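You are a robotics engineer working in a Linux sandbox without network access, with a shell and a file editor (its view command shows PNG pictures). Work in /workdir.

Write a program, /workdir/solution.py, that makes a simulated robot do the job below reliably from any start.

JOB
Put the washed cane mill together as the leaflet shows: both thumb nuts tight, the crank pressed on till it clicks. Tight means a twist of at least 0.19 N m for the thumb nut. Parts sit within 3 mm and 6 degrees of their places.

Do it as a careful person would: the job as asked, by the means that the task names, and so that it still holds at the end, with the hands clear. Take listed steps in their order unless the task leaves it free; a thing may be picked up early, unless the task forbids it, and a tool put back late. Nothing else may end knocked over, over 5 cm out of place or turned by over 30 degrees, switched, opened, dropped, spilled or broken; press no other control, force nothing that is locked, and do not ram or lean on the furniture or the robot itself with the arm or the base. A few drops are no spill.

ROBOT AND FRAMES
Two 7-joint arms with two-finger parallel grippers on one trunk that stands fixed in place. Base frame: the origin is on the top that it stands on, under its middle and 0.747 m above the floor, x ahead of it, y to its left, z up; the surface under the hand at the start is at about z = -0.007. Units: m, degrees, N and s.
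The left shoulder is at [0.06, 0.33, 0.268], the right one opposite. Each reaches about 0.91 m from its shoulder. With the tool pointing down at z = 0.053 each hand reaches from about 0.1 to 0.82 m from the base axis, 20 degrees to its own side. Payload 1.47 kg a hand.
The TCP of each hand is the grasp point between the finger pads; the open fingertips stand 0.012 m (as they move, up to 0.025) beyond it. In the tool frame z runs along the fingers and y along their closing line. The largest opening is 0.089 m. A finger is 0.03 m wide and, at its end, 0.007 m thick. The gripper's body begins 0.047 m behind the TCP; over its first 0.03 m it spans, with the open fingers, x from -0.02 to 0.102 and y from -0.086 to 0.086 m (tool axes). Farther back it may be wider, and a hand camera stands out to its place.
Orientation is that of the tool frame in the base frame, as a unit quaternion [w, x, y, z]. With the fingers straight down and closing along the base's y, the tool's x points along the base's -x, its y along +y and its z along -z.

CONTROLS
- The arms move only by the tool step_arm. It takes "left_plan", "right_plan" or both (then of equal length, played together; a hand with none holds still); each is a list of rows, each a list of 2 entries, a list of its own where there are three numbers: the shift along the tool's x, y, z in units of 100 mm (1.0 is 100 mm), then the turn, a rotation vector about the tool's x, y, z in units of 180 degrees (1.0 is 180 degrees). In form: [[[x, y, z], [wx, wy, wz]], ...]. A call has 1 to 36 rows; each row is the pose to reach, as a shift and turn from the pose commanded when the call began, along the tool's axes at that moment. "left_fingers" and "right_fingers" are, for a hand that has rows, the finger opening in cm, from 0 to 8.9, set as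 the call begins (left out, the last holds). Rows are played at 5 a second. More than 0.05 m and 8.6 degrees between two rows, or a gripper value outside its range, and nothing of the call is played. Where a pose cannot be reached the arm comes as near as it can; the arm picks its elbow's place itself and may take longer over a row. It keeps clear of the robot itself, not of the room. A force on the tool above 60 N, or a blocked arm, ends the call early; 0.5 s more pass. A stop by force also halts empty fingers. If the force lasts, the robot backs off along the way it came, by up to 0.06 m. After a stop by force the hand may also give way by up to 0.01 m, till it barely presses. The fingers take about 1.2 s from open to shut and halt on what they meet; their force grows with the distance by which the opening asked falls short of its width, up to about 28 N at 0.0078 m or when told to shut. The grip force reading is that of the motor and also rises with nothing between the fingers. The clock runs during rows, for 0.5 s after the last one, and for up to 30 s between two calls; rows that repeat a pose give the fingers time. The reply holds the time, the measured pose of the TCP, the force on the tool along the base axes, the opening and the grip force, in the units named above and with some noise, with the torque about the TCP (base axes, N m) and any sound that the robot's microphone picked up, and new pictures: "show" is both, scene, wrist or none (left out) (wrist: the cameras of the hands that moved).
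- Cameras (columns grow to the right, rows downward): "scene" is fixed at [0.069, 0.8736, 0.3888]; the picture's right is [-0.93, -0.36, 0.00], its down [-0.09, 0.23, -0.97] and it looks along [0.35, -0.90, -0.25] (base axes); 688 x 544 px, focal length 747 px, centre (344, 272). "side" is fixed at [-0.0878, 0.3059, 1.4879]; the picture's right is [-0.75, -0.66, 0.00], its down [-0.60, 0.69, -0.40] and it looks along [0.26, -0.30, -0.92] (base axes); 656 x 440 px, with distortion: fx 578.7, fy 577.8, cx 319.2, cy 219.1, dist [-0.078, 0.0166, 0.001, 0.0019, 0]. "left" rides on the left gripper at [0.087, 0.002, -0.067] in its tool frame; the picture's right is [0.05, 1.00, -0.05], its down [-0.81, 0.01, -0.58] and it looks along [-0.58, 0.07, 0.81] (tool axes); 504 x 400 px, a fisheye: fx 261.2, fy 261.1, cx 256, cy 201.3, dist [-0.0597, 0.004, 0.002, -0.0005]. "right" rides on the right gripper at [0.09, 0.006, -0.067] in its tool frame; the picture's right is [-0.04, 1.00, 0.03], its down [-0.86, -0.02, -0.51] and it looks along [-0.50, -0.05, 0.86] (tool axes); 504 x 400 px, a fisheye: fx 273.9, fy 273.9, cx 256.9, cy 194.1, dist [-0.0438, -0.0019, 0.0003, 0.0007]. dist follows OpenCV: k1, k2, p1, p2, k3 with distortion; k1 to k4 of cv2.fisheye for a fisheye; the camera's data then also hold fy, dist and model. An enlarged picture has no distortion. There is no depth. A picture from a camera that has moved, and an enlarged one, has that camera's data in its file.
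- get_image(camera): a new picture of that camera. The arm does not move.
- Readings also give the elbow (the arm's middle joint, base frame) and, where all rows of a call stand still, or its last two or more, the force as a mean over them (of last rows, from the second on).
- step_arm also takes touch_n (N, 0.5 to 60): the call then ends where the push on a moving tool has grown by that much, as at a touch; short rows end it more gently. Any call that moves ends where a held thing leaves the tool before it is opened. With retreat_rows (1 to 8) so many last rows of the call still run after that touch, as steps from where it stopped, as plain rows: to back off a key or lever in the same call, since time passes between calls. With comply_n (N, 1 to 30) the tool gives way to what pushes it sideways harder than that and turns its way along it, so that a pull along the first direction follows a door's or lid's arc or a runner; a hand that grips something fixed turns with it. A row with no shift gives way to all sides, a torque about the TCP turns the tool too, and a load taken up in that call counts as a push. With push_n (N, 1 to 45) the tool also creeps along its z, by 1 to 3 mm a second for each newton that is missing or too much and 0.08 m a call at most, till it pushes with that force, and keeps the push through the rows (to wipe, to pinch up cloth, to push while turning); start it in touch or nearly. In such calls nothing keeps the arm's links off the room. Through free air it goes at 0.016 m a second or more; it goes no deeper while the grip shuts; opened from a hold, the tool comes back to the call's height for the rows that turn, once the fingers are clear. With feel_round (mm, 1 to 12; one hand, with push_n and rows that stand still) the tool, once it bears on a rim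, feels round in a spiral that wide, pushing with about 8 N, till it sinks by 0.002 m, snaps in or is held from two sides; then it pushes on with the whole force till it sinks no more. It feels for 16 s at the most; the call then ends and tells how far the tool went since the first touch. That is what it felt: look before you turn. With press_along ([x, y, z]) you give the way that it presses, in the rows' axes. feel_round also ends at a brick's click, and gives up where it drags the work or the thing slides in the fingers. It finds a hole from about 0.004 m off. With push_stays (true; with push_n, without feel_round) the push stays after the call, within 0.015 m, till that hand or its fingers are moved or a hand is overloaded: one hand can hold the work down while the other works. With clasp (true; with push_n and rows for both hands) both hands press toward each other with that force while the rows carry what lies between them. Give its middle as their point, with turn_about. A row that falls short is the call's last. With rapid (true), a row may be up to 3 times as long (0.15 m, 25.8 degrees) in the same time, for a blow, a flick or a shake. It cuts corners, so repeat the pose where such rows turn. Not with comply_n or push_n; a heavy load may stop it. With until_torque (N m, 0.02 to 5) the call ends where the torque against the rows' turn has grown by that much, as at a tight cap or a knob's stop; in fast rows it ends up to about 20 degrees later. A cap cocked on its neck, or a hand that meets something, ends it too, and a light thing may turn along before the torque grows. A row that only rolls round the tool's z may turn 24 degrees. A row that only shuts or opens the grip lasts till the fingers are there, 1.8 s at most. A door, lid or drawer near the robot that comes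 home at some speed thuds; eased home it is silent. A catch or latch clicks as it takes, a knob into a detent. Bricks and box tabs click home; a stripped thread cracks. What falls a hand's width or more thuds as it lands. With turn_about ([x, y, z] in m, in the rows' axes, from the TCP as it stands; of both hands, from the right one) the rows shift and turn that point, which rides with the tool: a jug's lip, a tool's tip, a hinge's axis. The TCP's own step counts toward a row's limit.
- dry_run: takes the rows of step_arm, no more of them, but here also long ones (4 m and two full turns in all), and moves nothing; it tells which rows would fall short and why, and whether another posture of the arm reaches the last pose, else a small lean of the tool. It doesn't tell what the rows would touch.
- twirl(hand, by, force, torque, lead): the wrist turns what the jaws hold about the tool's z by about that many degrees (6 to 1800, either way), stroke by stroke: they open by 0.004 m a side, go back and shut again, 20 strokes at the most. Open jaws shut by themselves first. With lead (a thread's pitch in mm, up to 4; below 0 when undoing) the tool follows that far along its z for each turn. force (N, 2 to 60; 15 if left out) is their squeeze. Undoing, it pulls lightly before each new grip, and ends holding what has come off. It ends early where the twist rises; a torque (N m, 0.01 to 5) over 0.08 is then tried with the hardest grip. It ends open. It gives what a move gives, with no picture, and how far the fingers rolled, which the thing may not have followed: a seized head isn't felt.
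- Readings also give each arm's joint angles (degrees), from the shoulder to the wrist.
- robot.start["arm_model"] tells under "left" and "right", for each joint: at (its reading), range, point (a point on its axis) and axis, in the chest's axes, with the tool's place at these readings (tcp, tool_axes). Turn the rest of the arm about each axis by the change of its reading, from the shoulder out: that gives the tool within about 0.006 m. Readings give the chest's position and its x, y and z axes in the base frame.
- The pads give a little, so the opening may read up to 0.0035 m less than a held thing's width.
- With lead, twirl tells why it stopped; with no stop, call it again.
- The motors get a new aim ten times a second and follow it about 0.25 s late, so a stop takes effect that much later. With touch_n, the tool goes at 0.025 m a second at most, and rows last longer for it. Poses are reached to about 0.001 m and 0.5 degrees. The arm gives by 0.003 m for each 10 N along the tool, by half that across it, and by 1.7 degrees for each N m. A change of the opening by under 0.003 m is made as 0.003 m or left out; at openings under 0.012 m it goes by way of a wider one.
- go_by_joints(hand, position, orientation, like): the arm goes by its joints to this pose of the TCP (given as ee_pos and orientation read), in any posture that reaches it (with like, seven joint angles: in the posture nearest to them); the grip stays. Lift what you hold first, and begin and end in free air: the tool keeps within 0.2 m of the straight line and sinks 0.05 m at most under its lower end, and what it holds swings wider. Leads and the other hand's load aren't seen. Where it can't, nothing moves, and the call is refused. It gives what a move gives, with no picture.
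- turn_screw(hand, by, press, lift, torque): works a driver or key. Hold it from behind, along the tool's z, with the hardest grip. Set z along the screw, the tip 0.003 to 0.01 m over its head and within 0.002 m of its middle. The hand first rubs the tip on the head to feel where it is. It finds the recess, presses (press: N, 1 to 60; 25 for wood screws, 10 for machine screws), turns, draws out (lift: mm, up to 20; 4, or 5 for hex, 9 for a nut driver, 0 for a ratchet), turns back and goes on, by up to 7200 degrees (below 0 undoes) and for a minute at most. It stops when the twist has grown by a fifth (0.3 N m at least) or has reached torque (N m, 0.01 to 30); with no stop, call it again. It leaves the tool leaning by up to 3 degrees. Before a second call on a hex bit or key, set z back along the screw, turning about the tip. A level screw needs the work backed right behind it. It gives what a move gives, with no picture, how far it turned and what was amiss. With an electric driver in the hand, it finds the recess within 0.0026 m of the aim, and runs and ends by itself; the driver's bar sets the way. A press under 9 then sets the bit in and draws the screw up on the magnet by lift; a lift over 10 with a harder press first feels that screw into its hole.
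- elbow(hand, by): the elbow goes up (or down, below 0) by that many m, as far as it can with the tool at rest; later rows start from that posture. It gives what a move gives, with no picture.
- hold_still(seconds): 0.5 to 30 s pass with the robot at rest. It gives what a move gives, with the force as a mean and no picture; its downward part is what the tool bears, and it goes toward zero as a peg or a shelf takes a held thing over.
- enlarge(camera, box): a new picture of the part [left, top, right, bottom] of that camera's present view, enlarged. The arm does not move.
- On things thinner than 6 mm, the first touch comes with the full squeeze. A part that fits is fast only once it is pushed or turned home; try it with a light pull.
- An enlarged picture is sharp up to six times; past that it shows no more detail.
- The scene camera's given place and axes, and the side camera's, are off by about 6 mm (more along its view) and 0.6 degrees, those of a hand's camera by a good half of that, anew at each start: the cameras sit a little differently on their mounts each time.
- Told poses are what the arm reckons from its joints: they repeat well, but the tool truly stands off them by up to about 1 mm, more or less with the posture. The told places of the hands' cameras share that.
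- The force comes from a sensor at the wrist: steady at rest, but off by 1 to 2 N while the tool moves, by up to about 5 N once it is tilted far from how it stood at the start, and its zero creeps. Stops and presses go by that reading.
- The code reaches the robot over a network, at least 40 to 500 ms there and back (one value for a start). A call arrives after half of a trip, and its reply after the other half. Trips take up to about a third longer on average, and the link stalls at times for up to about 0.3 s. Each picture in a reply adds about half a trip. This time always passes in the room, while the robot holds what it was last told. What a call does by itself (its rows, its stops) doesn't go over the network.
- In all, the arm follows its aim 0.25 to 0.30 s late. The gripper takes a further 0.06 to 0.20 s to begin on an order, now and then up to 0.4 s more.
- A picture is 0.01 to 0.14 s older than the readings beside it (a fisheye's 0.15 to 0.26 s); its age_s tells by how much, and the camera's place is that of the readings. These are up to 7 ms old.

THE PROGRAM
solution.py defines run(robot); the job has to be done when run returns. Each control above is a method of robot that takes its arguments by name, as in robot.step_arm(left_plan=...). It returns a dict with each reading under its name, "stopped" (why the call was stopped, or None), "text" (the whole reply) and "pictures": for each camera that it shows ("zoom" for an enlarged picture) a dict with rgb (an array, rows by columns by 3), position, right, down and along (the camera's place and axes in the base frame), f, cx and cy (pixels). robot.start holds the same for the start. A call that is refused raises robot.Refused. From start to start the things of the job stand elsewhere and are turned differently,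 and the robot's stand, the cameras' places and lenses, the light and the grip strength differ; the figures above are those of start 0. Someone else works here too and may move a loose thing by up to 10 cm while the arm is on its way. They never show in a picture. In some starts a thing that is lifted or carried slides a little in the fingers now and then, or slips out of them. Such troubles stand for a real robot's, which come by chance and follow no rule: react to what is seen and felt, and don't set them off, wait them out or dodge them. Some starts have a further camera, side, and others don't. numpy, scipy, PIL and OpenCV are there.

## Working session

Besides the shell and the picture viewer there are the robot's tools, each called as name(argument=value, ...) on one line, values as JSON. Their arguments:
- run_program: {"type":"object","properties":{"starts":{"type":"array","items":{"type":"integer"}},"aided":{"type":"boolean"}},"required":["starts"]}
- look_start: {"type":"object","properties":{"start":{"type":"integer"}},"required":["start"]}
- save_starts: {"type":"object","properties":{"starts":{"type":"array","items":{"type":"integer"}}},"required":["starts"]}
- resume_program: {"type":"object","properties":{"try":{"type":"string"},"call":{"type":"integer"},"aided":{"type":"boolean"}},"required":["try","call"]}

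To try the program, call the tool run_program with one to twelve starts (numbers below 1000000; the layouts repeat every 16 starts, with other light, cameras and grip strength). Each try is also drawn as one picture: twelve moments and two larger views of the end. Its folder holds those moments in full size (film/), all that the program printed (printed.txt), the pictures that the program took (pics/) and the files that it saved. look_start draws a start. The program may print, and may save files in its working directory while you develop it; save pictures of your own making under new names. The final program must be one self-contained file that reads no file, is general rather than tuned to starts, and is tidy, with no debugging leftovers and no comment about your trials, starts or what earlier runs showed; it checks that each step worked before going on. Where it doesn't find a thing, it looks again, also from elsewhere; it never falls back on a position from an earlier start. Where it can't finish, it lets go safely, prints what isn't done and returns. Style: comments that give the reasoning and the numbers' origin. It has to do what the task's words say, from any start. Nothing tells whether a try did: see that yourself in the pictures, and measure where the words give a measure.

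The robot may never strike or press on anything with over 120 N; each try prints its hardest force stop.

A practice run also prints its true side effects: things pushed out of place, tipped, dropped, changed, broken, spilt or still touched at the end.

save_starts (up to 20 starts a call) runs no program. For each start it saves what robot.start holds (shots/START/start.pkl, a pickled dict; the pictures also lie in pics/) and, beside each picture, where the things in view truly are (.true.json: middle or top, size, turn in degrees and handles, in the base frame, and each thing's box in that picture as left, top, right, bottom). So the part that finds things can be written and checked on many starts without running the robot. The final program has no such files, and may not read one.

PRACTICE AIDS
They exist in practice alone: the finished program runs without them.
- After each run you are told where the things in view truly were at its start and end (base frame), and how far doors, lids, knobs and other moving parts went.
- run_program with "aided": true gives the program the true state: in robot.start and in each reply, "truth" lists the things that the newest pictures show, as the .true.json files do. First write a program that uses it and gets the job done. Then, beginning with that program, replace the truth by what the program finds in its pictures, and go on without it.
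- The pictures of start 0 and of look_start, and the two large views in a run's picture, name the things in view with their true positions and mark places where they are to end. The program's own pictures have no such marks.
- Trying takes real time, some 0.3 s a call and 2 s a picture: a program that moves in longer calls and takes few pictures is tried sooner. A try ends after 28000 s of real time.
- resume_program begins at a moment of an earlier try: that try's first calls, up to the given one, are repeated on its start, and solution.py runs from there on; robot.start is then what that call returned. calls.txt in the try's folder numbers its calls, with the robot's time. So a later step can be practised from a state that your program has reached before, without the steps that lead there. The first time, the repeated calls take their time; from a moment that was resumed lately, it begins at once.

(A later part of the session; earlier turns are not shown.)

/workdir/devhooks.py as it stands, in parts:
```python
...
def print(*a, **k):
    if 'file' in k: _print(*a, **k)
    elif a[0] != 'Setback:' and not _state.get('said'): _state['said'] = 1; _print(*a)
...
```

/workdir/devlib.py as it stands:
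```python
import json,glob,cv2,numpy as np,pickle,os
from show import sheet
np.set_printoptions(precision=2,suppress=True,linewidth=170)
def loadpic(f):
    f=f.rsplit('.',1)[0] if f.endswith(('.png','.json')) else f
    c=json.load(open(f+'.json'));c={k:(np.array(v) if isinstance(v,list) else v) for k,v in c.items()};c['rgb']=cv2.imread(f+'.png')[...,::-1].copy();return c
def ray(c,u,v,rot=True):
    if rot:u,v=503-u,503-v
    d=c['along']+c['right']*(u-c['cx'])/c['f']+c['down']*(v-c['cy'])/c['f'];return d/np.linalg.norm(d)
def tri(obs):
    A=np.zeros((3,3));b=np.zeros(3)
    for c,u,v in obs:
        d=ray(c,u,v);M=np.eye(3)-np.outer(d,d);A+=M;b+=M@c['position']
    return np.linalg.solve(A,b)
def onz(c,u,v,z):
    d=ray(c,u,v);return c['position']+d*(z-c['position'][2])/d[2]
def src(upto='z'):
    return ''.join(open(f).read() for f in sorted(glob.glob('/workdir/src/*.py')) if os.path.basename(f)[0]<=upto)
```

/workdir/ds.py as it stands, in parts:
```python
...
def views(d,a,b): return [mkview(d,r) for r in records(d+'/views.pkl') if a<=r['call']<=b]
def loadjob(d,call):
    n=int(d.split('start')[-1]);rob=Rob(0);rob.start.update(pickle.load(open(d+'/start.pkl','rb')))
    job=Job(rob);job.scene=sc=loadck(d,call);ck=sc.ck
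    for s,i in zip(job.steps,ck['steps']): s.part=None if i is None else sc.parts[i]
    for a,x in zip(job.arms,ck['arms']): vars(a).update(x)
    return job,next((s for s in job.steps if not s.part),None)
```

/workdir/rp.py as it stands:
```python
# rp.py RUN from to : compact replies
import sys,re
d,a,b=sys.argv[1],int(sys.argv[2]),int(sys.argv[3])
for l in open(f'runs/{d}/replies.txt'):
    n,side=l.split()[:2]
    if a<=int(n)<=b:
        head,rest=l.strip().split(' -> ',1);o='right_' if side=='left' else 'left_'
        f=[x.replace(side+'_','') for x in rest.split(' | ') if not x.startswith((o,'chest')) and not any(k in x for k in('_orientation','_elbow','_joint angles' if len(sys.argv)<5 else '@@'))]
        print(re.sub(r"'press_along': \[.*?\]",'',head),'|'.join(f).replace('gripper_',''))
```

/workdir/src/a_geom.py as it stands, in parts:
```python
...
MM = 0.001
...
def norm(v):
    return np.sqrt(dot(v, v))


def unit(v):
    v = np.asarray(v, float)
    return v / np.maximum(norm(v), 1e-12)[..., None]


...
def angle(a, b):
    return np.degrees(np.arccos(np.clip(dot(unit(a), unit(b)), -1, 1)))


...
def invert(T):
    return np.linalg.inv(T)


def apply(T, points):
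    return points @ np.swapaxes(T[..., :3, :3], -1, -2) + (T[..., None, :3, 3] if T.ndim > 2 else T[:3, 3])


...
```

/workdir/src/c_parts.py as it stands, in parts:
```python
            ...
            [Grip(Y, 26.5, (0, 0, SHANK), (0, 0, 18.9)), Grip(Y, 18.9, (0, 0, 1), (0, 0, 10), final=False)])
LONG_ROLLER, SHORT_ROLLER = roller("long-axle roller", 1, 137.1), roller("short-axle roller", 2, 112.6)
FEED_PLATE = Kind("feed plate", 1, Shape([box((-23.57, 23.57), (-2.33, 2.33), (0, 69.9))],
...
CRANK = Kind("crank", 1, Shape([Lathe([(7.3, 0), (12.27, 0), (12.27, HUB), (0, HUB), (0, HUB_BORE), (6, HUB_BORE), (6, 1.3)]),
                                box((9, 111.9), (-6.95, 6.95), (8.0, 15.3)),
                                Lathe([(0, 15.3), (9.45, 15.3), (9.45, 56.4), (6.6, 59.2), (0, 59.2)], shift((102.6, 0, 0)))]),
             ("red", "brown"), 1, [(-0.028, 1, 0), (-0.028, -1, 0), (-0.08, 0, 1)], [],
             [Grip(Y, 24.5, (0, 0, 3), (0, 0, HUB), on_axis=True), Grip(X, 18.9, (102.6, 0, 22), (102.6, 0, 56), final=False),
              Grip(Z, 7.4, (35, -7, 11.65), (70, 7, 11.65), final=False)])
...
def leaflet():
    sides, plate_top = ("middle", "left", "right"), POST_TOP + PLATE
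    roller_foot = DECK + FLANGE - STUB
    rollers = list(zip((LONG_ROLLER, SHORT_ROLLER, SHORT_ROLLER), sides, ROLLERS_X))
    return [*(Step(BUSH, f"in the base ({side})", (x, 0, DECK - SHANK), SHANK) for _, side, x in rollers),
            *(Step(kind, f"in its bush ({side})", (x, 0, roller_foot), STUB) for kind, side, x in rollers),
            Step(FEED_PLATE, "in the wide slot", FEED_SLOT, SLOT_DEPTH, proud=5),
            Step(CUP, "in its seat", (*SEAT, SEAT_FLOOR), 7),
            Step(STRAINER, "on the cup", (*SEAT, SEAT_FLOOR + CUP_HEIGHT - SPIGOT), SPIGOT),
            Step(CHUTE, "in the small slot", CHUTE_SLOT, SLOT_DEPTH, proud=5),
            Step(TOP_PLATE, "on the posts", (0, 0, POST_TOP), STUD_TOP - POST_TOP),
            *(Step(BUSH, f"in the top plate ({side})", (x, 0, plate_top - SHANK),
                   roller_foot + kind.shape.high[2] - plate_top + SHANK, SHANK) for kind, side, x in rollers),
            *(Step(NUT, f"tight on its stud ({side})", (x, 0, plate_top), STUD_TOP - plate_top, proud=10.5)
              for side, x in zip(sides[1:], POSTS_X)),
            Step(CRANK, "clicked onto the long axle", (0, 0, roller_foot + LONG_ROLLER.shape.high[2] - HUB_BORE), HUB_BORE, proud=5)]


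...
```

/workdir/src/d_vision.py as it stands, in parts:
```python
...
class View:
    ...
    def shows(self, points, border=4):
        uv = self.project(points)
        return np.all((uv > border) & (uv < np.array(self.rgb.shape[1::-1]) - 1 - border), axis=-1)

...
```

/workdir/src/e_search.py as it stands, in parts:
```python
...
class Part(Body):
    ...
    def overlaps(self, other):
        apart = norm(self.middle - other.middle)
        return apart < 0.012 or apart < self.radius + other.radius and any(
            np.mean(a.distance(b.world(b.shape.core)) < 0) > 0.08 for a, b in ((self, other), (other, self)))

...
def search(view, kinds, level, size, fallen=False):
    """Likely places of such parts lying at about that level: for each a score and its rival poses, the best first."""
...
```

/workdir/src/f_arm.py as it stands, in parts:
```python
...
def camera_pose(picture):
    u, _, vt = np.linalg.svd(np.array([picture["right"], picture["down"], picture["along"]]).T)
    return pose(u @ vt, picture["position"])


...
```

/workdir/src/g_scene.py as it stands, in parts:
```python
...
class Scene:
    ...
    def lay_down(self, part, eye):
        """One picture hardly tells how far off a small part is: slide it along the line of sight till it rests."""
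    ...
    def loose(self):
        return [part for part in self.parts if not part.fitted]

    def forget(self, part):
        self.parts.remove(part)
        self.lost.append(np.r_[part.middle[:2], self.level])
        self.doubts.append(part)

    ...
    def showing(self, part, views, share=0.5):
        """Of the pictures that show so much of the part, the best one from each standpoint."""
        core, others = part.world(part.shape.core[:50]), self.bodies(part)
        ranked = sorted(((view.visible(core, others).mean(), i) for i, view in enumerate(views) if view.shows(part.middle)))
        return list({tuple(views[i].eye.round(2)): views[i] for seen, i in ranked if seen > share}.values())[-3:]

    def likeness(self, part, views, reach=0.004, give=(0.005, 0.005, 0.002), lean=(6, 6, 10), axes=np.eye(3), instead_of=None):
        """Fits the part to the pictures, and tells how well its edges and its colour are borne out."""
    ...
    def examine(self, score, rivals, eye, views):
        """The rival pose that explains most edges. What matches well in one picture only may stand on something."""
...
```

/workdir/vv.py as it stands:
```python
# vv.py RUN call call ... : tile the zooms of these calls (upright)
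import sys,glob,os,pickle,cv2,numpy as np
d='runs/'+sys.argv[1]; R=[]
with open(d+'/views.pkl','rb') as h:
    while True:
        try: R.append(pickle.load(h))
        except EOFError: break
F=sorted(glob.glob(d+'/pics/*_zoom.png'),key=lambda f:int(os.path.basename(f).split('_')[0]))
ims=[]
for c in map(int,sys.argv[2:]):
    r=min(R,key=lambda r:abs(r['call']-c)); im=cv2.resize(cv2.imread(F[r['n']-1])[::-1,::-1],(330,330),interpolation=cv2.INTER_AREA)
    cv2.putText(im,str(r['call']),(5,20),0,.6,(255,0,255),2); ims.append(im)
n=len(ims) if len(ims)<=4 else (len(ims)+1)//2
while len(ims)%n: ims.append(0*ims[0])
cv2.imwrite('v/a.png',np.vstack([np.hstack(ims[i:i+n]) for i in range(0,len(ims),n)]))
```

View /workdir/v/a.png

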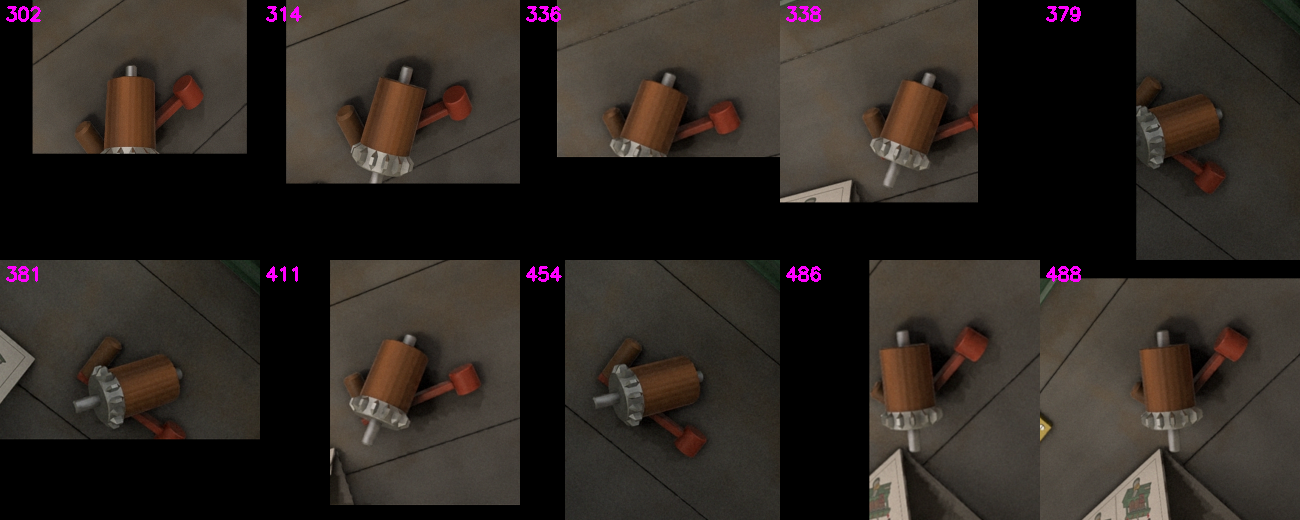

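```bash
cd /workdir; cat src/g_scene.py; cat src/e_search.py
```

```text
# ----------------------------------------------------------------------------
# What is known to stand on the table
# ----------------------------------------------------------------------------

DOUBT = 0.87        # a find counts for less if seen from one side only, or if it came to nothing before
FAINT, LIKELY, SURE = 0.4, 0.52, 0.72       # likenesses: real parts reach 0.6 to 0.95, chance matches seldom 0.5


class Scene:
    def __init__(self):
        self.mill, self.parts, self.furniture = None, [], [WALL]
        self.lost = []      # where parts were last seen that have not been looked for since
        self.doubts = []    # finds that came to nothing

    @property
    def level(self):
        return self.mill.T[2, 3] if self.mill else 0.0

    @property
    def ceiling(self):
        """The height that clears the studs (0.16 m) and whatever has been fitted so far by 25 mm."""
        return max([self.level + 0.165] + [part.world(part.shape.corners)[:, 2].max() for part in self.parts if part.fitted]) + 0.025

    def fixtures(self):
        fixed = [Body(shape, np.eye(4)) for shape in STANDS]
        if mill := self.mill:
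            fixed += [Body(shape, mill.T @ shift(np.multiply(middle, MM)), mill.size) for middle, shape in BOARDS]
            fixed += [mill, *(Body(shape, mill.T) for shape in self.furniture)]
        return fixed

    def find_leaflet(self, views):
        """The leaflet's stand may be in a hand's way. Its foot is the long line at which the table turns white."""
        x, y = np.meshgrid(np.arange(-60, TABLE_X[1] - 4, 2), np.arange(150, 290, 2))
        ground = apply(self.mill.T, np.stack([x, y, 0 * x], -1).reshape(-1, 3) * MM)
        whiteness = np.ma.masked_all((len(views), len(ground)))
        for row, view in zip(whiteness, views):
            seen = view.visible(ground, [self.mill])
            u, v = view.project(ground[seen]).round().astype(int).T
            row[seen] = view.rgb[v, u].min(1)
        whiteness = np.ma.median(whiteness, axis=0).reshape(x.shape)
        rim = (whiteness[3:] > whiteness[:-3] + 45).filled(False)
        xs, ys = x[0, rim.any(0)], y[rim.argmax(0) + 2, 0][rim.any(0)]
        on_line = max((np.abs(ys - at - slope * (xs - 330)) < 4 for at in y[:, 0] for slope in np.arange(-0.2, 0.2, 0.01)), key=np.sum)
        log('leaflet', on_line.sum())  #D
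        if on_line.sum() > 60:
            # Chance finds further along the line stand alone; the sheet's own lie close together.
            on_line &= np.sum(np.abs(xs - xs[on_line, None]) < 60, axis=0) > 18
            foot, ends = np.polyfit(xs[on_line], ys[on_line], 1), xs[on_line][[0, -1]] + (-8, 8)
            log(ends, np.polyval(foot, ends))  #D
            corners = [(end - foot[0] * back, np.polyval(foot, end) + back, up) for end in ends for back, up in LEAFLET_SECTION]
            self.stand = corners  #D
            self.furniture = [WALL, Shape([Convex(corners)], step=10)]

    def bodies(self, *without):
        return [body for body in self.fixtures() + self.parts if body not in without]

    def room(self, middles, radii, bodies, enough=0.01, table=True):
        """The narrowest gap between each set of balls and the table or the bodies, counted up to `enough`."""
        points, reach = middles.reshape(-1, 3), np.broadcast_to(radii, middles.shape[:-1]).ravel()
        gaps = np.minimum(points[:, 2] - (self.level if table else -np.inf) - reach, enough)
        low, high = (points.T - reach - enough), (points.T + reach + enough)
        for body in bodies:
            corners = body.world(body.shape.corners)
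            near = np.flatnonzero(low[2] < corners[:, 2].max())
            for i in (1, 0):
                near = near[(low[i, near] < corners[:, i].max()) & (high[i, near] > corners[:, i].min())]
            if len(near):
                gaps[near] = np.minimum(gaps[near], body.distance(points[near]) - reach[near])
        return gaps.reshape(middles.shape[:-1]).min(-1)

    def lay_down(self, part, eye):
        """One picture hardly tells how far off a small part is: slide it along the line of sight till it rests."""
        ray = (eye - part.middle) / (eye - part.middle)[2]
        hull = part.world(part.shape.skin)
        lifts = self.level - hull[:, 2].min() + np.arange(0, 0.055, 0.0015)
        sunk = -self.room(hull + lifts[:, None, None] * ray, 0.0, self.fixtures(), enough=0)
        # Brushing a wall is no reason to lift it onto the wall.
        best = np.argmin(sunk + lifts / 4)
        part.T = shift(lifts[best] * ray) @ part.T
        return sunk[best] < 0.005

    def short_of(self, kind):
        return kind.count - sum(part.kind is kind for part in self.parts)

    def loose(self):
        return [part for part in self.parts if not part.fitted]

    def forget(self, part):
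        self.parts.remove(part)
        self.lost.append(np.r_[part.middle[:2], self.level])
        self.doubts.append(part)

    def on_table(self, point, border=0):
        x, y, _ = self.mill.local(point)
        return TABLE_X[0] + border < x < TABLE_X[1] - border and TABLE_Y[0] + border < y < TABLE_Y[1] - border

    def showing(self, part, views, share=0.5):
        """Of the pictures that show so much of the part, the best one from each standpoint."""
        core, others = part.world(part.shape.core[:50]), self.bodies(part)
        ranked = sorted(((view.visible(core, others).mean(), i) for i, view in enumerate(views) if view.shows(part.middle)))
        return list({tuple(views[i].eye.round(2)): views[i] for seen, i in ranked if seen > share}.values())[-3:]

    def likeness(self, part, views, reach=0.004, give=(0.005, 0.005, 0.002), lean=(6, 6, 10), axes=np.eye(3), instead_of=None):
        """Fits the part to the pictures, and tells how well its edges and its colour are borne out."""
        others, tints = self.bodies(part, instead_of), []
        fit(part, views, others, reach, give, lean, axes)
        if part.kind.turns == TEETH:
            # Teeth that start far out of step don't pull into step by themselves.
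            trials = [Body(part.shape, part.T @ turn(Z, third * 120 / TEETH), part.size) for third in (-1, 1)]
            for trial in trials:
                fit(trial, views, others, 0.002, give, lean, axes)
            vars(part).update(vars(max(part, *trials, key=lambda body: body.evidence)))
        core = part.world(part.shape.core[:50])
        for view in views:
            u, v = view.project(core[view.visible(core, others)]).round().astype(int).T
            if len(u):
                tints.append(colour_mask(view.rgb[None, v, u], view.gains, part.kind.colours).mean())
        part.likeness = part.support * min(np.mean(tints or [0]) / 0.6, 1)
        return part.likeness

    def true_twin(self, part, views):
        """The part as it was just fitted, or its twin if that explains clearly more edges."""
        if twin := part.twin():
            self.likeness(twin, views, reach=0.002, instead_of=part)
            if twin.evidence > part.evidence + 0.02 * part.seen:
                return twin
        return part

    def examine(self, score, rivals, eye, views):
        """The rival pose that explains most edges. What matches well in one picture only may stand on something."""
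        rivals = [part for part in rivals[:4] if self.lay_down(part, eye)]
        raised = [Part(part.kind, shift(lift * unit(eye - part.middle)) @ part.T, part.size)
                  for part in rivals[:1] for lift in (0.006, 0.012, 0.019)]
        tried = []
        for parts in (rivals, raised):
            tried += [part for part in parts if self.likeness(part, self.showing(part, views)) > 0.6 * LIKELY]
            if score < 0.6 or any(part.likeness > SURE for part in tried):
                break
        if not tried:
            return None
        best = max(tried, key=lambda part: part.evidence)
        views = self.showing(best, views)
        best = self.true_twin(best, views)
        doubts = sum(part.kind is best.kind and norm(part.middle - best.middle) < 0.008 for part in self.doubts)
        best.likeness *= DOUBT ** (doubts + (len(views) < 2))
        return best

    def recognise(self, views, fallen=False):
        """Adds the missing parts that these pictures show."""
        wanted, found, tried = [kind for kind in KINDS if self.short_of(kind)], [], []
        places = [(score, rivals, view.eye) for view in views
                  for score, rivals in search(view, wanted, self.level + 0.003, self.mill.size, fallen) if score > 0.45]
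        for score, rivals, eye in sorted(places, key=lambda place: -place[0]):
            first, sure = rivals[0], [part for part in found if part.likeness > SURE]
            if (self.on_table(first.middle) and sum(part.kind is first.kind for part in sure) < self.short_of(first.kind)
                    and sum(kind is first.kind and norm(middle - first.middle) < 0.015 for kind, middle in tried) < 2
                    and self.lay_down(first, eye) and not any(map(first.overlaps, self.parts + sure))):
                tried.append((first.kind, first.middle))
                found += filter(None, [self.examine(score, rivals, eye, views)])
        self.found = found  #D
        for part in sorted(found, key=lambda part: -part.likeness):
            if part.likeness > LIKELY and self.short_of(part.kind) and not any(map(part.overlaps, self.parts)):
                part.square_up()
                self.parts.append(part)
                log('found', part.kind.name, part.likeness, part.middle / MM, 'tilt', angle(part.T[:3, 2], Z))  #D


# ----------------------------------------------------------------------------
# Searching a picture for a kind of part
# ----------------------------------------------------------------------------

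# Hue from and to (degrees), saturation from and to; wide, since light and paint vary.
COLOURS = {"green": (105, 185, 0.18, 1), "yellow": (26, 72, 0.4, 1), "red": (-30, 22, 0.38, 1),
           "brown": (-5, 36, 0.25, 1), "grey": (0, 360, 0, 0.2)}
DIRECTIONS = 8      # edge directions told apart
FEATURES = 72       # edge points in a template
CELL = 100 * MM     # over this much of the table, a part looks the same wherever it lies


class Part(Body):
    def __init__(self, kind, T, size):
        super().__init__(kind.shape, T, size)
        self.kind, self.fitted, self.likeness = kind, False, 1.0

    @property
    def bottom(self):
        return self.world(self.shape.hull)[:, 2].min()

    @property
    def tippy(self):
        return self.middle[2] > self.bottom + 0.032

    @property
    def attitude(self):
        return pose(self.T[:3, :3])

    def twin(self):
        """What is easily taken for this part: a roller with the other axle, or the part itself the other way round."""
        if self.kind is CHUTE:
            return Part(CHUTE, turn(Z, 180, self.middle) @ self.T, self.size)
        if self.kind.turns == TEETH:
            return Part(LONG_ROLLER if self.kind is SHORT_ROLLER else SHORT_ROLLER, self.T, self.size)
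        if not self.kind.turns or self.kind is FEED_PLATE:
            return Part(self.kind, turn(self.T[:3, 0], 180, self.middle) @ self.T, self.size)
        return None

    def square_up(self):
        """A part that stands upright to within what the cameras err by does so exactly."""
        if self.T[2, 2] > 0 and np.ptp(self.world(self.shape.skin * [1, 1, 0])[:, 2]) < 0.0026:
            self.T = swing(self.T[:3, 2], Z, self.middle) @ self.T

    def overlaps(self, other):
        apart = norm(self.middle - other.middle)
        return apart < 0.012 or apart < self.radius + other.radius and any(
            np.mean(a.distance(b.world(b.shape.core)) < 0) > 0.08 for a, b in ((self, other), (other, self)))

    def turned_from(self, T):
        """Degrees between this pose and T, not counting turns that leave the part looking the same."""
        lean = angle(self.T[:3, 2], T[:3, 2])
        if not self.kind.turns or lean > 90:
            return lean
        spin = turn_vector(invert(T) @ swing(self.T[:3, 2], T[:3, 2]) @ self.T)[2]
        return np.hypot(lean, wrap(spin, 360 / self.kind.turns))


def colour_gains(views):
    """Most of what lies round the mill is the grey table top: these gains make it grey."""
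    pixels = np.vstack([cv2.resize(view.rgb, (60, 60), interpolation=cv2.INTER_AREA).reshape(-1, 3) for view in views]) + 1.0
    tints = pixels / pixels.mean(1, keepdims=True)
    tint = np.median(tints, axis=0)
    return 1 / np.median(tints[np.argsort(norm(tints - tint))[:len(tints) // 3]], axis=0)


def colour_mask(rgb, gains, colours):
    hue, saturation, _ = cv2.split(cv2.cvtColor(rgb * gains + np.float32(4), cv2.COLOR_RGB2HSV))
    mask = np.zeros(hue.shape, bool)
    for h0, h1, s0, s1 in map(COLOURS.get, colours):
        mask |= ((hue - h0) % 360 <= h1 - h0) & (saturation >= s0) & (saturation <= s1)
    return mask


def edge_maps(rgb):
    """For each direction, how much every pixel looks like an edge that runs so (0 to 255)."""
    image = cv2.GaussianBlur(cv2.transform(rgb.astype(np.float32), OPPONENT), (0, 0), 0.7)
    gx, gy = (cv2.Sobel(image, cv2.CV_32F, i, 1 - i, scale=1 / 8) for i in (1, 0))
    c, s = dot(gy, gy) - dot(gx, gx), -2 * dot(gx, gy)
    energy = np.hypot(c, s) + 1e-6
    # Strength levels off early, so that a dark nut on a dark table counts like a bright cup.
    strength = 255 * energy / (energy + (1 + 0.015 * image[..., 0]) ** 2)
    return [(strength * np.maximum((c * np.cos(a) + s * np.sin(a)) / energy, 0) ** 2).astype(np.uint8)
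            for a in np.arange(DIRECTIONS) * 2 * np.pi / DIRECTIONS]


@functools.cache
def template(shape, direction):
    points, tangents = shape.seen_edges(shape.middle + 400 * unit(direction))
    across = norm(np.cross(tangents, unit(direction))) > 0.5
    chosen = np.linspace(0, across.sum() - 1, FEATURES).astype(int)
    return np.array([points[across][chosen] - shape.middle, tangents[across][chosen]])


def attitudes(kind, fallen):
    """Each way of lying, at every heading that looks different."""
    for rest in kind.rests + kind.falls * fallen:
        upright = abs(rest[2, 2]) > 0.999
        span = 360 if not upright else 360 // kind.turns if kind.turns else 1
        for heading in range(0, span, 15):
            yield turn(Z, heading) @ rest


class Matcher:
    """Lays templates over edge maps that are smeared and thinned out by a stride."""

    def __init__(self, view, maps, zoom, stride, shape, size, level):
        self.view, self.zoom, self.shape, self.scale, self.level = view, zoom / stride, shape, size * MM, level
        smear = np.ones((max(3, 2 * stride - 1),) * 2)
        self.maps = np.array([cv2.dilate(m, smear)[::stride, ::stride] for m in maps])
        self.pad = int(2 * shape.radius + CELL / MM) // stride + 2
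        self.padded = np.pad(self.maps, ((0, 0), (self.pad,) * 2, (self.pad,) * 2))

    def middles(self, turns, pixel):
        drop = ((self.shape.hull - self.shape.middle) @ turns[:, 2].T).min(0) * self.scale
        return self.view.on_level(np.tile(np.divide(pixel, self.zoom), (len(turns), 1)), self.level - drop[:, None])

    def scores(self, turns, corner, side):
        """Mean edge strength under each turned template, with its middle at each pixel of a square."""
        view, centre = self.view, np.add(corner, side / 2)
        middles = self.middles(turns, centre)
        directions = np.round(unit(np.einsum("ni,nij->nj", view.eye - middles, turns)) * 3).astype(int)
        features = np.array([template(self.shape, tuple(d)) for d in directions.tolist()])
        features = features @ np.swapaxes(turns, 1, 2)[:, None] * self.scale
        points = view.project(middles[:, None] + features[:, 0])
        slant = np.round(bearing(view.project(middles[:, None] + features.sum(1)) - points) / 180 * DIRECTIONS)
        windows = np.lib.stride_tricks.sliding_window_view(self.padded, (side, side), (1, 2))
        at = np.clip(np.round(points * self.zoom - side / 2) + self.pad, 0, np.array(windows.shape[2:0:-1]) - 1).astype(int)
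        return windows[slant.astype(int) % DIRECTIONS, at[..., 1], at[..., 0]].sum(1, dtype=np.uint16) / np.float32(255 * FEATURES)

    def everywhere(self, turns, side):
        rows, columns = self.maps.shape[1:]
        scores = np.zeros((len(turns), rows + side, columns + side), np.float32)
        for row, column in itertools.product(range(0, rows, side), range(0, columns, side)):
            near = self.maps[:, max(row - 8, 0):row + side + 8, max(column - 8, 0):column + side + 8]
            if (near.max((1, 2)) > 128).sum() >= DIRECTIONS / 2:
                scores[:, row:row + side, column:column + side] = self.scores(turns, (column, row), side)
        return scores[:, :rows, :columns]

    def best_near(self, kind, R, uv):
        spread = [0] if not kind.turns and abs(R[2, 2]) > 0.999 else np.arange(-9, 10, 3)
        turns = np.array([turn(Z, a)[:3, :3] @ R for a in spread])
        corner = np.round(uv * self.zoom).astype(int) - 6
        scores = self.scores(turns, corner, 13)
        i, row, column = np.unravel_index(scores.argmax(), scores.shape)
        T = pose(turns[i], self.middles(turns[[i]], corner + [column, row])[0]) @ shift(-self.shape.middle * self.scale)
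        return scores.max(), Part(kind, T, self.scale / MM)


def search(view, kinds, level, size, fallen=False):
    """Likely places of such parts lying at about that level: for each a score and its rival poses, the best first."""
    middle = view.on_level(np.array([view.rgb.shape[1::-1]]) / 2, level)
    zoom = min(1.0, 1000 / view.pixels_per_metre(middle)[0])
    per_metre = view.pixels_per_metre(middle)[0] * zoom
    small = cv2.resize(view.rgb, None, fx=zoom, fy=zoom, interpolation=cv2.INTER_AREA)
    maps, places = edge_maps(small), []
    for kind in kinds:
        tinted = maps * cv2.dilate(colour_mask(small, view.gains, kind.colours).astype(np.uint8), np.ones((5, 5)))
        # Headings 15 degrees apart leave the far ends an eighth of the radius off: the first pass allows for that.
        stride = int(np.clip(round(kind.shape.radius * MM * per_metre / 11), 2, 8))
        coarse, fine = (Matcher(view, tinted, zoom, s, kind.shape, size, level) for s in (stride, (stride + 2) // 4))
        turns = np.array(list(attitudes(kind, fallen)))[:, :3, :3]
        scores = coarse.everywhere(turns, int(CELL * per_metre / stride))
        best = scores.max(0)
        peaks = (best > 0.42) & (best >= cv2.dilate(best, np.ones((9, 9))))
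        for row, column in sorted(np.argwhere(peaks), key=lambda rc: -best[tuple(rc)])[:kind.count + 3]:
            around = scores[:, max(row - 2, 0):row + 3, max(column - 2, 0):column + 3].max((1, 2))
            rivals = sorted((fine.best_near(kind, turns[i], np.array([column, row]) / coarse.zoom)
                             for i in np.argsort(-around)[:10] if around[i] > 0.8 * around.max()), key=lambda r: -r[0])
            distinct = []
            for score, part in rivals:
                if score > 0.8 * rivals[0][0] and all(part.turned_from(other.T) > 15 for other in distinct):
                    distinct.append(part)
            places.append((rivals[0][0], distinct))
    return sorted(places, key=lambda place: -place[0])
```

```bash
cd /workdir; export OPENBLAS_NUM_THREADS=1; cat > t_103.py <<'E'
from ds import *
np.set_printoptions(precision=2,suppress=True)
d='runs/035_start103'
job,step=loadjob(d,297); sc=job.scene
P=np.array([0.468,-0.038,0.034])
sc.forget(next(p for p in sc.loose() if p.kind is SHORT_ROLLER))
vs=[v for v in views(d,297,394) if v.shows(P)]
crank=next(p for p in sc.parts if p.kind is CRANK)
c2=Part(CRANK,crank.T,crank.size);print('crank',crank.middle,sc.likeness(c2,sc.showing(crank,vs),instead_of=crank),(c2.middle-crank.middle)/MM)
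for v in vs:
    for score,rivals in search(v,[SHORT_ROLLER],sc.level+0.003,sc.mill.size,True)[:2]:
        f=rivals[0]
        if norm(f.middle-P)<0.05:
            ok=sc.lay_down(f,v.eye); ov=f.overlaps(crank)
            b=sc.examine(score,rivals,v.eye,vs)
            print(v.r['call'],round(float(score),2),len(rivals),ok,ov,b and (round(b.likeness,2),b.middle/MM,round(angle(b.T[:3,2],Z)),b.overlaps(crank)))
E
python3 t_103.py
```

```text
crank [0.45 0.01 0.01] 0.041596412336806776 [ 1.22  1.68 -0.49]
302 0.5 4 True False None
308 0.62 4 True True None
314 0.6 4 True True None
320 0.73 1 True True (np.float64(0.68), array([467.82, -36.96,  34.71]), 69, True)
320 0.41 5 True False None
336 0.52 6 True True None
337 0.65 3 True True None
338 0.7 2 True True (np.float64(0.69), array([475.78, -45.07,  38.83]), 69, True)
339 0.71 2 True True (np.float64(0.69), array([467.85, -37.01,  34.65]), 69, True)
379 0.67 1 True True (np.float64(0.7), array([467.84, -37.02,  34.58]), 69, True)
380 0.73 1 True True (np.float64(0.69), array([467.98, -37.14,  34.23]), 69, True)
380 0.51 5 True False None
381 0.72 2 True True (np.float64(0.7), array([475.81, -45.11,  38.72]), 69, True)
382 0.71 2 True True (np.float64(0.69), array([468.01, -37.16,  34.23]), 69, True)
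```

```bash
cd /workdir; grep -n "== carry\|TROUBLE" runs/035_start27/log.txt | cut -c1-220 | sed 's/short-axle roller/SR/g;s/in its bush//' | head -18;  python3 rp.py 035_start27 300 312 x | sed 's/|[a-z]* joints allow[^|]*//;s/|head pan[^|]*//' | cut -c1-380
```

```text
26:[165s c123 cpu30] == carry bush in the base (middle) | bush [460.88  29.51   8.87] left cost 6.31 w 26.5 lean 0.0 0.07 final
51:[247s c157 cpu34] == carry bush in the base (left) | bush [447.43 -88.68   9.15] right cost 6.33 w 26.5 lean 0.54 0.07 final
79:[312s c192 cpu37] == carry bush in the base (right) | bush [223.97 -43.35  16.25] left cost 6.39 w 26.5 lean 0.0 0.07 final
105:[372s c224 cpu38] == carry long-axle roller  (middle) | long-axle roller [365.66 243.37  68.37] left cost 4.39 w 11.3 lean 0.0 0.07 final
126:[419s c250 cpu40] == carry SR  (left) | SR [ 529.31 -227.24   57.45] right cost 4.51 w 11.3 lean 0.0 0.07 final
149:[488s c287 cpu44] == carry SR  (right) | SR [490.26 145.5   27.47] left cost 12.13 w 11.3 lean 25.04 60.0 [ 0.54 -0.02 -0.  ]
158:[522s c302 cpu46] TROUBLE the SR can't be put there as it is held
160:[535s c306 cpu47] TROUBLE stopped in row 18 (left hand): the force on the tool passed its limit at 65 N (the readings are from after the stop); the commanded pose is now the measured one
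164:[548s c311 cpu49] TROUBLE the arm fell short of its aim
166:[552s c312 cpu49] TROUBLE the arm fell short of its aim
175:[578s c325 cpu52] == carry SR  (right) | SR [480.07 318.96  47.62] left cost 5.53 w 11.3 lean 24.31 14.93 final
177:[582s c329 cpu53] TROUBLE the SR isn't where it was seen
180:[610s c350 cpu56] == carry SR  (right) | SR [509.18 338.64  27.73] left cost 12.94 w 11.3 lean 26.3 60.0 [ 0.54  0.   -0.  ]
194:[657s c370 cpu59] == carry SR  (right) | SR [539.88  -0.1   58.  ] right cost 4.51 w 11.3 lean 0.24 0.07 final
217:[711s c399 cpu62] == carry feed plate in the wide slot | feed plate [ 356.6  -592.75   42.37] right cost 5.87 w 47.1 lean 0.0 0.07 final
251:[779s c440 cpu65] == carry cup in its seat | cup [  61.96 -516.91   15.33] right cost 8.73 w 49.3 lean 30.0 30.07 final
273:[847s c475 cpu69] == carry strainer on the cup | strainer [ 288.67 -573.3    15.64] right cost 10.35 w 52.0 lean 30.0 30.07 final
296:[913s c511 cpu75] == carry chute in the small slot | chute [ 396.62 -762.08    9.76] right cost 13.68 w 26.4 lean 2.28 2.54 [ 0.52 -0.24 -0.  ]
300 left go_by_joints {} t: 520.2|ee_pos: [0.5509, -0.0078, 0.3325]|ft_force: [0.5, 0.0, -3.0]|torque: [0.03, 0.03, -0.07]|width: 0.0119|force: 28.4|joint angles: [11.9, 37.6, 3.9, 62.4, 51.5, 103.0, -109.8]
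301 left hold_still {'seconds': 0.5} t: 521.6|ee_pos: [0.5507, -0.0079, 0.3324]|ft_force: [0.4, 0.0, -3.0]|mean force: [0.44, -0.05, -3.03]|torque: [0.02, 0.03, -0.06]|width: 0.0119|force: 27.9|joint angles: [11.9, 37.6, 3.9, 62.4, 51.5, 103.0, -109.7]
303 left go_by_joints {} t: 527.0|ee_pos: [0.5621, 0.3203, 0.2586]|ft_force: [0.3, 0.0, -3.2]|torque: [0.01, 0.02, -0.01]|width: 0.0119|force: 28.0|joint angles: [0.9, 32.5, -0.7, 66.2, 1.5, 109.6, 0.4]
304 left hold_still {'seconds': 0.5} t: 528.4|ee_pos: [0.5622, 0.3204, 0.2589]|ft_force: [0.2, -0.2, -3.2]|mean force: [0.28, -0.07, -3.24]|torque: [0.03, 0.01, -0.02]|width: 0.0119|force: 27.9|joint angles: [0.9, 32.5, -0.7, 66.1, 1.5, 109.6, 0.4]
306 left step_arm {} t: 534.7|ee_pos: [0.5898, 0.3211, 0.1109]|ft_force: [0.9, 0.2, -2.5]|torque: [-0.01, -0.03, 0.02]|width: 0.0119|force: 28.4|joint angles: [0.9, 38.1, -0.6, 80.9, 1.5, 84.6, 0.0]|stops so far: 1, the hardest at 65 N|stopped in row 18 (left hand): the force on the tool passed its limit at 65 N (the readings are from after the stop); the commanded pose is now 
307 left step_arm {} t: 538.6|ee_pos: [0.5897, 0.3213, 0.2666]|ft_force: [0.4, 0.2, -3.2]|torque: [-0.02, 0.01, -0.01]|width: 0.0119|force: 27.9|joint angles: [0.7, 35.2, -0.6, 60.0, 1.5, 108.6, 0.5]|stops so far: 1, the hardest at 65 N
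308 left go_by_joints {} t: 540.0|ee_pos: [0.5629, 0.3203, 0.2591]|ft_force: [0.4, -0.3, -2.8]|torque: [0.04, -0.03, -0.02]|width: 0.0119|force: 28.4|joint angles: [0.8, 32.6, -0.5, 65.9, 1.5, 109.7, 0.6]|stops so far: 1, the hardest at 65 N
309 left hold_still {'seconds': 0.5} t: 541.4|ee_pos: [0.5632, 0.3204, 0.259]|ft_force: [0.4, 0.1, -3.2]|mean force: [0.46, 0.03, -3.15]|torque: [-0.01, -0.01, 0.0]|width: 0.0119|force: 28.5|joint angles: [0.8, 32.7, -0.5, 65.8, 1.5, 109.7, 0.6]|stops so far: 1, the hardest at 65 N
311 left step_arm {} t: 547.8|ee_pos: [0.5788, 0.3213, 0.0942]|ft_force: [13.2, 1.0, 48.2]|torque: [-0.17, 1.27, 0.01]|width: 0.0119|force: 27.5|joint angles: [0.6, 41.1, -0.4, 79.4, 1.7, 87.3, -0.1]|stops so far: 1, the hardest at 65 N
312 left step_arm {} t: 551.7|ee_pos: [0.5639, 0.3202, 0.2274]|ft_force: [0.3, 0.1, -3.2]|torque: [-0.01, -0.04, 0.0]|width: 0.0119|force: 27.8|joint angles: [0.8, 32.7, -0.4, 70.9, 1.4, 104.5, 0.6]|stops so far: 1, the hardest at 65 N
```

```bash
cd /workdir; sed -n 149,177p runs/035_start27/log.txt | cut -c1-150 | grep -v home; python3 vv.py 035_start27 295 299 302 305 310 316 319 329
```

```text
[488s c287 cpu44] == carry short-axle roller in its bush (right) | short-axle roller [490.26 145.5   27.47] left cost 12.13 w 11.3 lean 25.04 60.0 [ 0
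[498s c292 cpu44] locate short-axle roller 0.84 375 [ 0.5  -0.25 -0.04] tilt 84.75 z -0.11
[503s c294 cpu45] locate short-axle roller 0.76 340 [-0.39  0.63  0.21] tilt 84.79 z 0.13
[510s c297 cpu45] closed 11.9 for 11.81 [ 0.2 -0.1 -0.2]
[514s c299 cpu46] hold 0.53 49 [-0.67  0.53  3.22] [-6.32  1.65  4.36]
[522s c302 cpu46] hold 0.57 45 [ 1.19 -0.36  1.14] [ 7.32  1.52 -4.51]
[522s c302 cpu46] TROUBLE the short-axle roller can't be put there as it is held
[528s c305 cpu47] hold 0.27 37 [-3.88 -0.01 -4.77] [0.09 0.01 0.05]
[535s c306 cpu47] TROUBLE stopped in row 18 (left hand): the force on the tool passed its limit at 65 N (the readings are from after the stop); the co
[541s c310 cpu49] hold 0.28 78 [6.58 0.33 8.58] [ 0.   12.23 -0.42]
[548s c311 cpu49] TROUBLE the arm fell short of its aim
[552s c312 cpu49] TROUBLE the arm fell short of its aim
[556s c316 cpu50] hold 0.42 217 [28.58  0.09 19.04] [ 0.06 45.73  0.62]
[561s c319 cpu52] hold 0.82 236 [ 5.07  0.85 -6.53] [-0.97  0.14  0.32]
[568s c321 cpu52] hold 0.82 234 [-0.06  0.2  -0.69] [-0.01  0.07  0.03]
[573s c323 cpu52] down [ 0.03 -1.36 -3.82] [ 0.3  0.2 -2.7]
[578s c325 cpu52] == carry short-axle roller in its bush (right) | short-axle roller [480.07 318.96  47.62] left cost 5.53 w 11.3 lean 24.31 14.93 fin
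[582s c329 cpu53] locate short-axle roller 0.05 354 [ 1.34 -2.53 -0.04] tilt 42.2 z 0.56
[582s c329 cpu53] TROUBLE the short-axle roller isn't where it was seen
```

View /workdir/v/a.png

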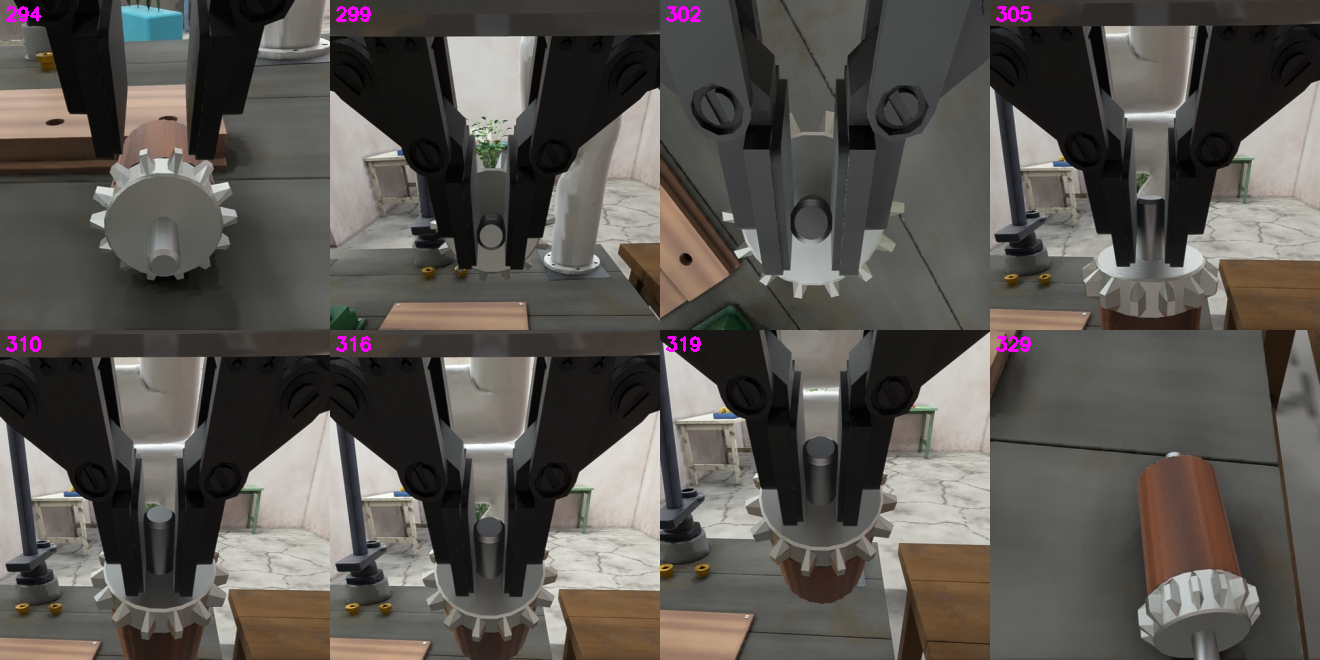

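```bash
cd /workdir; export OPENBLAS_NUM_THREADS=1; python3 - <<'E'
from ds import *
np.set_printoptions(precision=2,suppress=True)
ims=[]
for n in list(range(11))+[27,12,13,14,15]:
    try: st=pickle.load(open(f'shots/{n}/start.pkl','rb'))
    except Exception as e: print(n,'none'); continue
    P=st['pictures']
    print(n,{k:np.array(P[k]['position']) for k in P if k in('scene','side')})
    for k in('scene','side'):
        if k not in P: continue
        for j in P:
            if j==k: continue
            q=apply(invert(camera_pose(P[j])),np.array(P[k]['position']))
            if q[2]<=0.05: continue
            if j in('left','right'):
                th=np.arctan2(norm(q[:2]),q[2]);u=unit(q[:2])*th*P[j]['f']+[P[j]['cx'],P[j]['cy']]
            else: u=q[:2]/q[2]*P[j]['f']+[P[j]['cx'],P[j]['cy']]
            h,w=P[j]['rgb'].shape[:2]
            if 0<u[0]<w and 0<u[1]<h:
                print('   ',k,'in',j,u); im=P[j]['rgb'].copy(); cv2.circle(im,(int(u[0]),int(u[1])),25,(255,0,255),2); ims.append(cv2.resize(im,(400,300)))
if ims: cv2.imwrite('v/a.png',np.hstack(ims[:3])[...,::-1])
E
cat runs/029_*/log.txt runs/033_*/log.txt runs/035_*/log.txt | awk '/== carry/{k=$0; sub(/.*\| /,"",k); sub(/ \[.*/,"",k)} / hold /{n[k]++; if($5<0.4)f[k]++; else if($5<0.52)l[k]++} END{for(k in n)print k,n[k],l[k]+0,f[k]+0}'
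```

```text
0 {'scene': array([0.07, 0.87, 0.39]), 'side': array([-0.09,  0.31,  1.49])}
1 {'scene': array([0.62, 1.34, 0.77]), 'side': array([-0.11,  0.2 ,  1.24])}
2 {'scene': array([-0.09,  0.01,  0.79]), 'side': array([ 0.16, -0.1 ,  1.24])}
3 {'scene': array([ 0.48, -1.27,  0.59]), 'side': array([-0.14,  0.26,  1.19])}
4 {'scene': array([0.74, 1.41, 0.64]), 'side': array([-0.09,  0.15,  1.16])}
5 {'scene': array([-0.1 , -0.01,  0.78]), 'side': array([ 0.04, -0.03,  1.25])}
6 {'scene': array([0.41, 0.99, 0.43]), 'side': array([ 0.09, -0.98,  0.43])}
    scene in side [253.38  54.06]
    side in scene [321.84  46.84]
7 {'scene': array([0.65, 0.87, 0.53]), 'side': array([-0.3 ,  0.23,  1.49])}
8 {'scene': array([ 0.35, -1.06,  0.43]), 'side': array([-0.34,  0.44,  0.88])}
9 {'scene': array([0.31, 1.09, 0.47]), 'side': array([0.  , 0.31, 1.2 ])}
10 {'scene': array([ 0.34, -1.01,  0.39]), 'side': array([ 0.48, -0.06,  1.49])}
27 {'scene': array([0.53, 0.74, 0.38]), 'side': array([-0.27, -0.29,  1.54])}
12 {'scene': array([ 0.1 , -1.01,  0.58]), 'side': array([-0.17,  0.07,  1.17])}
13 {'scene': array([ 0.17, -0.88,  0.6 ]), 'side': array([0.63, 0.  , 1.57])}
14 {'scene': array([-0.09, -0.01,  0.79]), 'side': array([ 0.34, -0.38,  1.58])}
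    scene in side [169.96  14.65]
15 {'scene': array([0.57, 0.71, 0.44]), 'side': array([-0.06,  0.28,  1.02])}
long-axle roller 107 0 1
chute 293 1 16
strainer 100 0 0
top plate 88 0 0
short-axle roller 228 1 7
bush 713 0 6
thumb nut 184 0 0
crank 252 5 48
cup 104 0 0
feed plate 146 0 0
```

View /workdir/v/a.png

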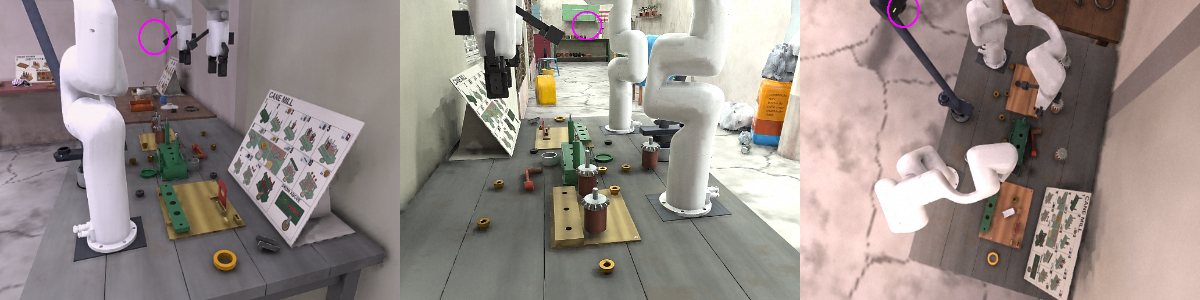

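```bash
cd /workdir; awk '/== carry/{k=$0; sub(/.*\| /,"",k); sub(/ \[.*/,"",k); fin=($NF=="final")} / hold /{if($5<0.4 && FILENAME !~ /035_start30/){f=FILENAME; sub(/runs\//,"",f); sub(/\/log.txt/,"",f); print f,k,fin,$2,$5,$6}}' runs/029_*/log.txt runs/033_*/log.txt runs/035_*/log.txt | tr '\n' ';'; grep -n "== carry\|TROUBLE" runs/035_start27/log.txt | cut -c1-170 | sed 's/in the small slot//' | sed -n 18,26p
```

```text
029_start1 bush 1 c227 0.0 0;029_start10 bush 1 c228 0.0 0;029_start3 long-axle roller 1 c413 0.31 246;029_start8 bush 1 c267 0.0 0;033_start5 bush 1 c236 0.0 0;033_start9 short-axle roller 1 c326 0.09 228;035_start104 bush 1 c388 0.0 0;035_start14 short-axle roller 1 c346 0.2 236;035_start14 short-axle roller 1 c349 0.26 236;035_start14 crank 1 c859 0.35 34;035_start15 chute 1 c465 0.0 0;035_start15 chute 1 c470 0.0 0;035_start15 chute 1 c472 0.0 0;035_start15 chute 1 c477 0.0 0;035_start15 chute 1 c479 0.0 0;035_start15 chute 1 c484 0.0 0;035_start15 chute 1 c486 0.0 0;035_start15 chute 1 c491 0.0 0;035_start15 chute 1 c493 0.0 0;035_start15 chute 1 c505 0.0 0;035_start18 bush 1 c226 0.0 0;035_start18 short-axle roller 1 c345 0.31 208;035_start19 chute 1 c546 0.0 0;035_start19 chute 1 c551 0.0 0;035_start19 chute 1 c553 0.0 0;035_start19 chute 1 c558 0.0 0;035_start19 chute 1 c560 0.0 0;035_start19 chute 1 c569 0.0 0;035_start27 short-axle roller 0 c305 0.27 37;035_start27 short-axle roller 0 c310 0.28 78;035_start27 short-axle roller 0 c361 0.33 69;296:[913s c511 cpu75] == carry chute  | chute [ 396.62 -762.08    9.76] right cost 13.68 w 26.4 lean 2.28 2.54 [ 0.52 -0.24 -0.  ]
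311:[959s c532 cpu78] == carry chute  | chute [ 520.56 -219.62    9.23] left cost 9.24 w 26.4 lean 17.64 0.07 final
323:[997s c551 cpu78] TROUBLE the arm fell short of its aim
331:[1017s c561 cpu80] == carry chute  | chute [ 520.47 -220.38    9.18] left cost 9.15 w 26.4 lean 17.49 0.07 final
343:[1047s c579 cpu80] TROUBLE the arm fell short of its aim
351:[1067s c589 cpu83] == carry chute  | chute [ 520.7  -220.49    9.16] left cost 9.16 w 26.4 lean 17.53 0.07 final
363:[1097s c607 cpu83] TROUBLE the arm fell short of its aim
371:[1117s c617 cpu85] == carry chute  | chute [ 520.5  -220.77    9.17] left cost 9.16 w 26.4 lean 17.63 0.07 final
383:[1147s c635 cpu85] TROUBLE the arm fell short of its aim
```

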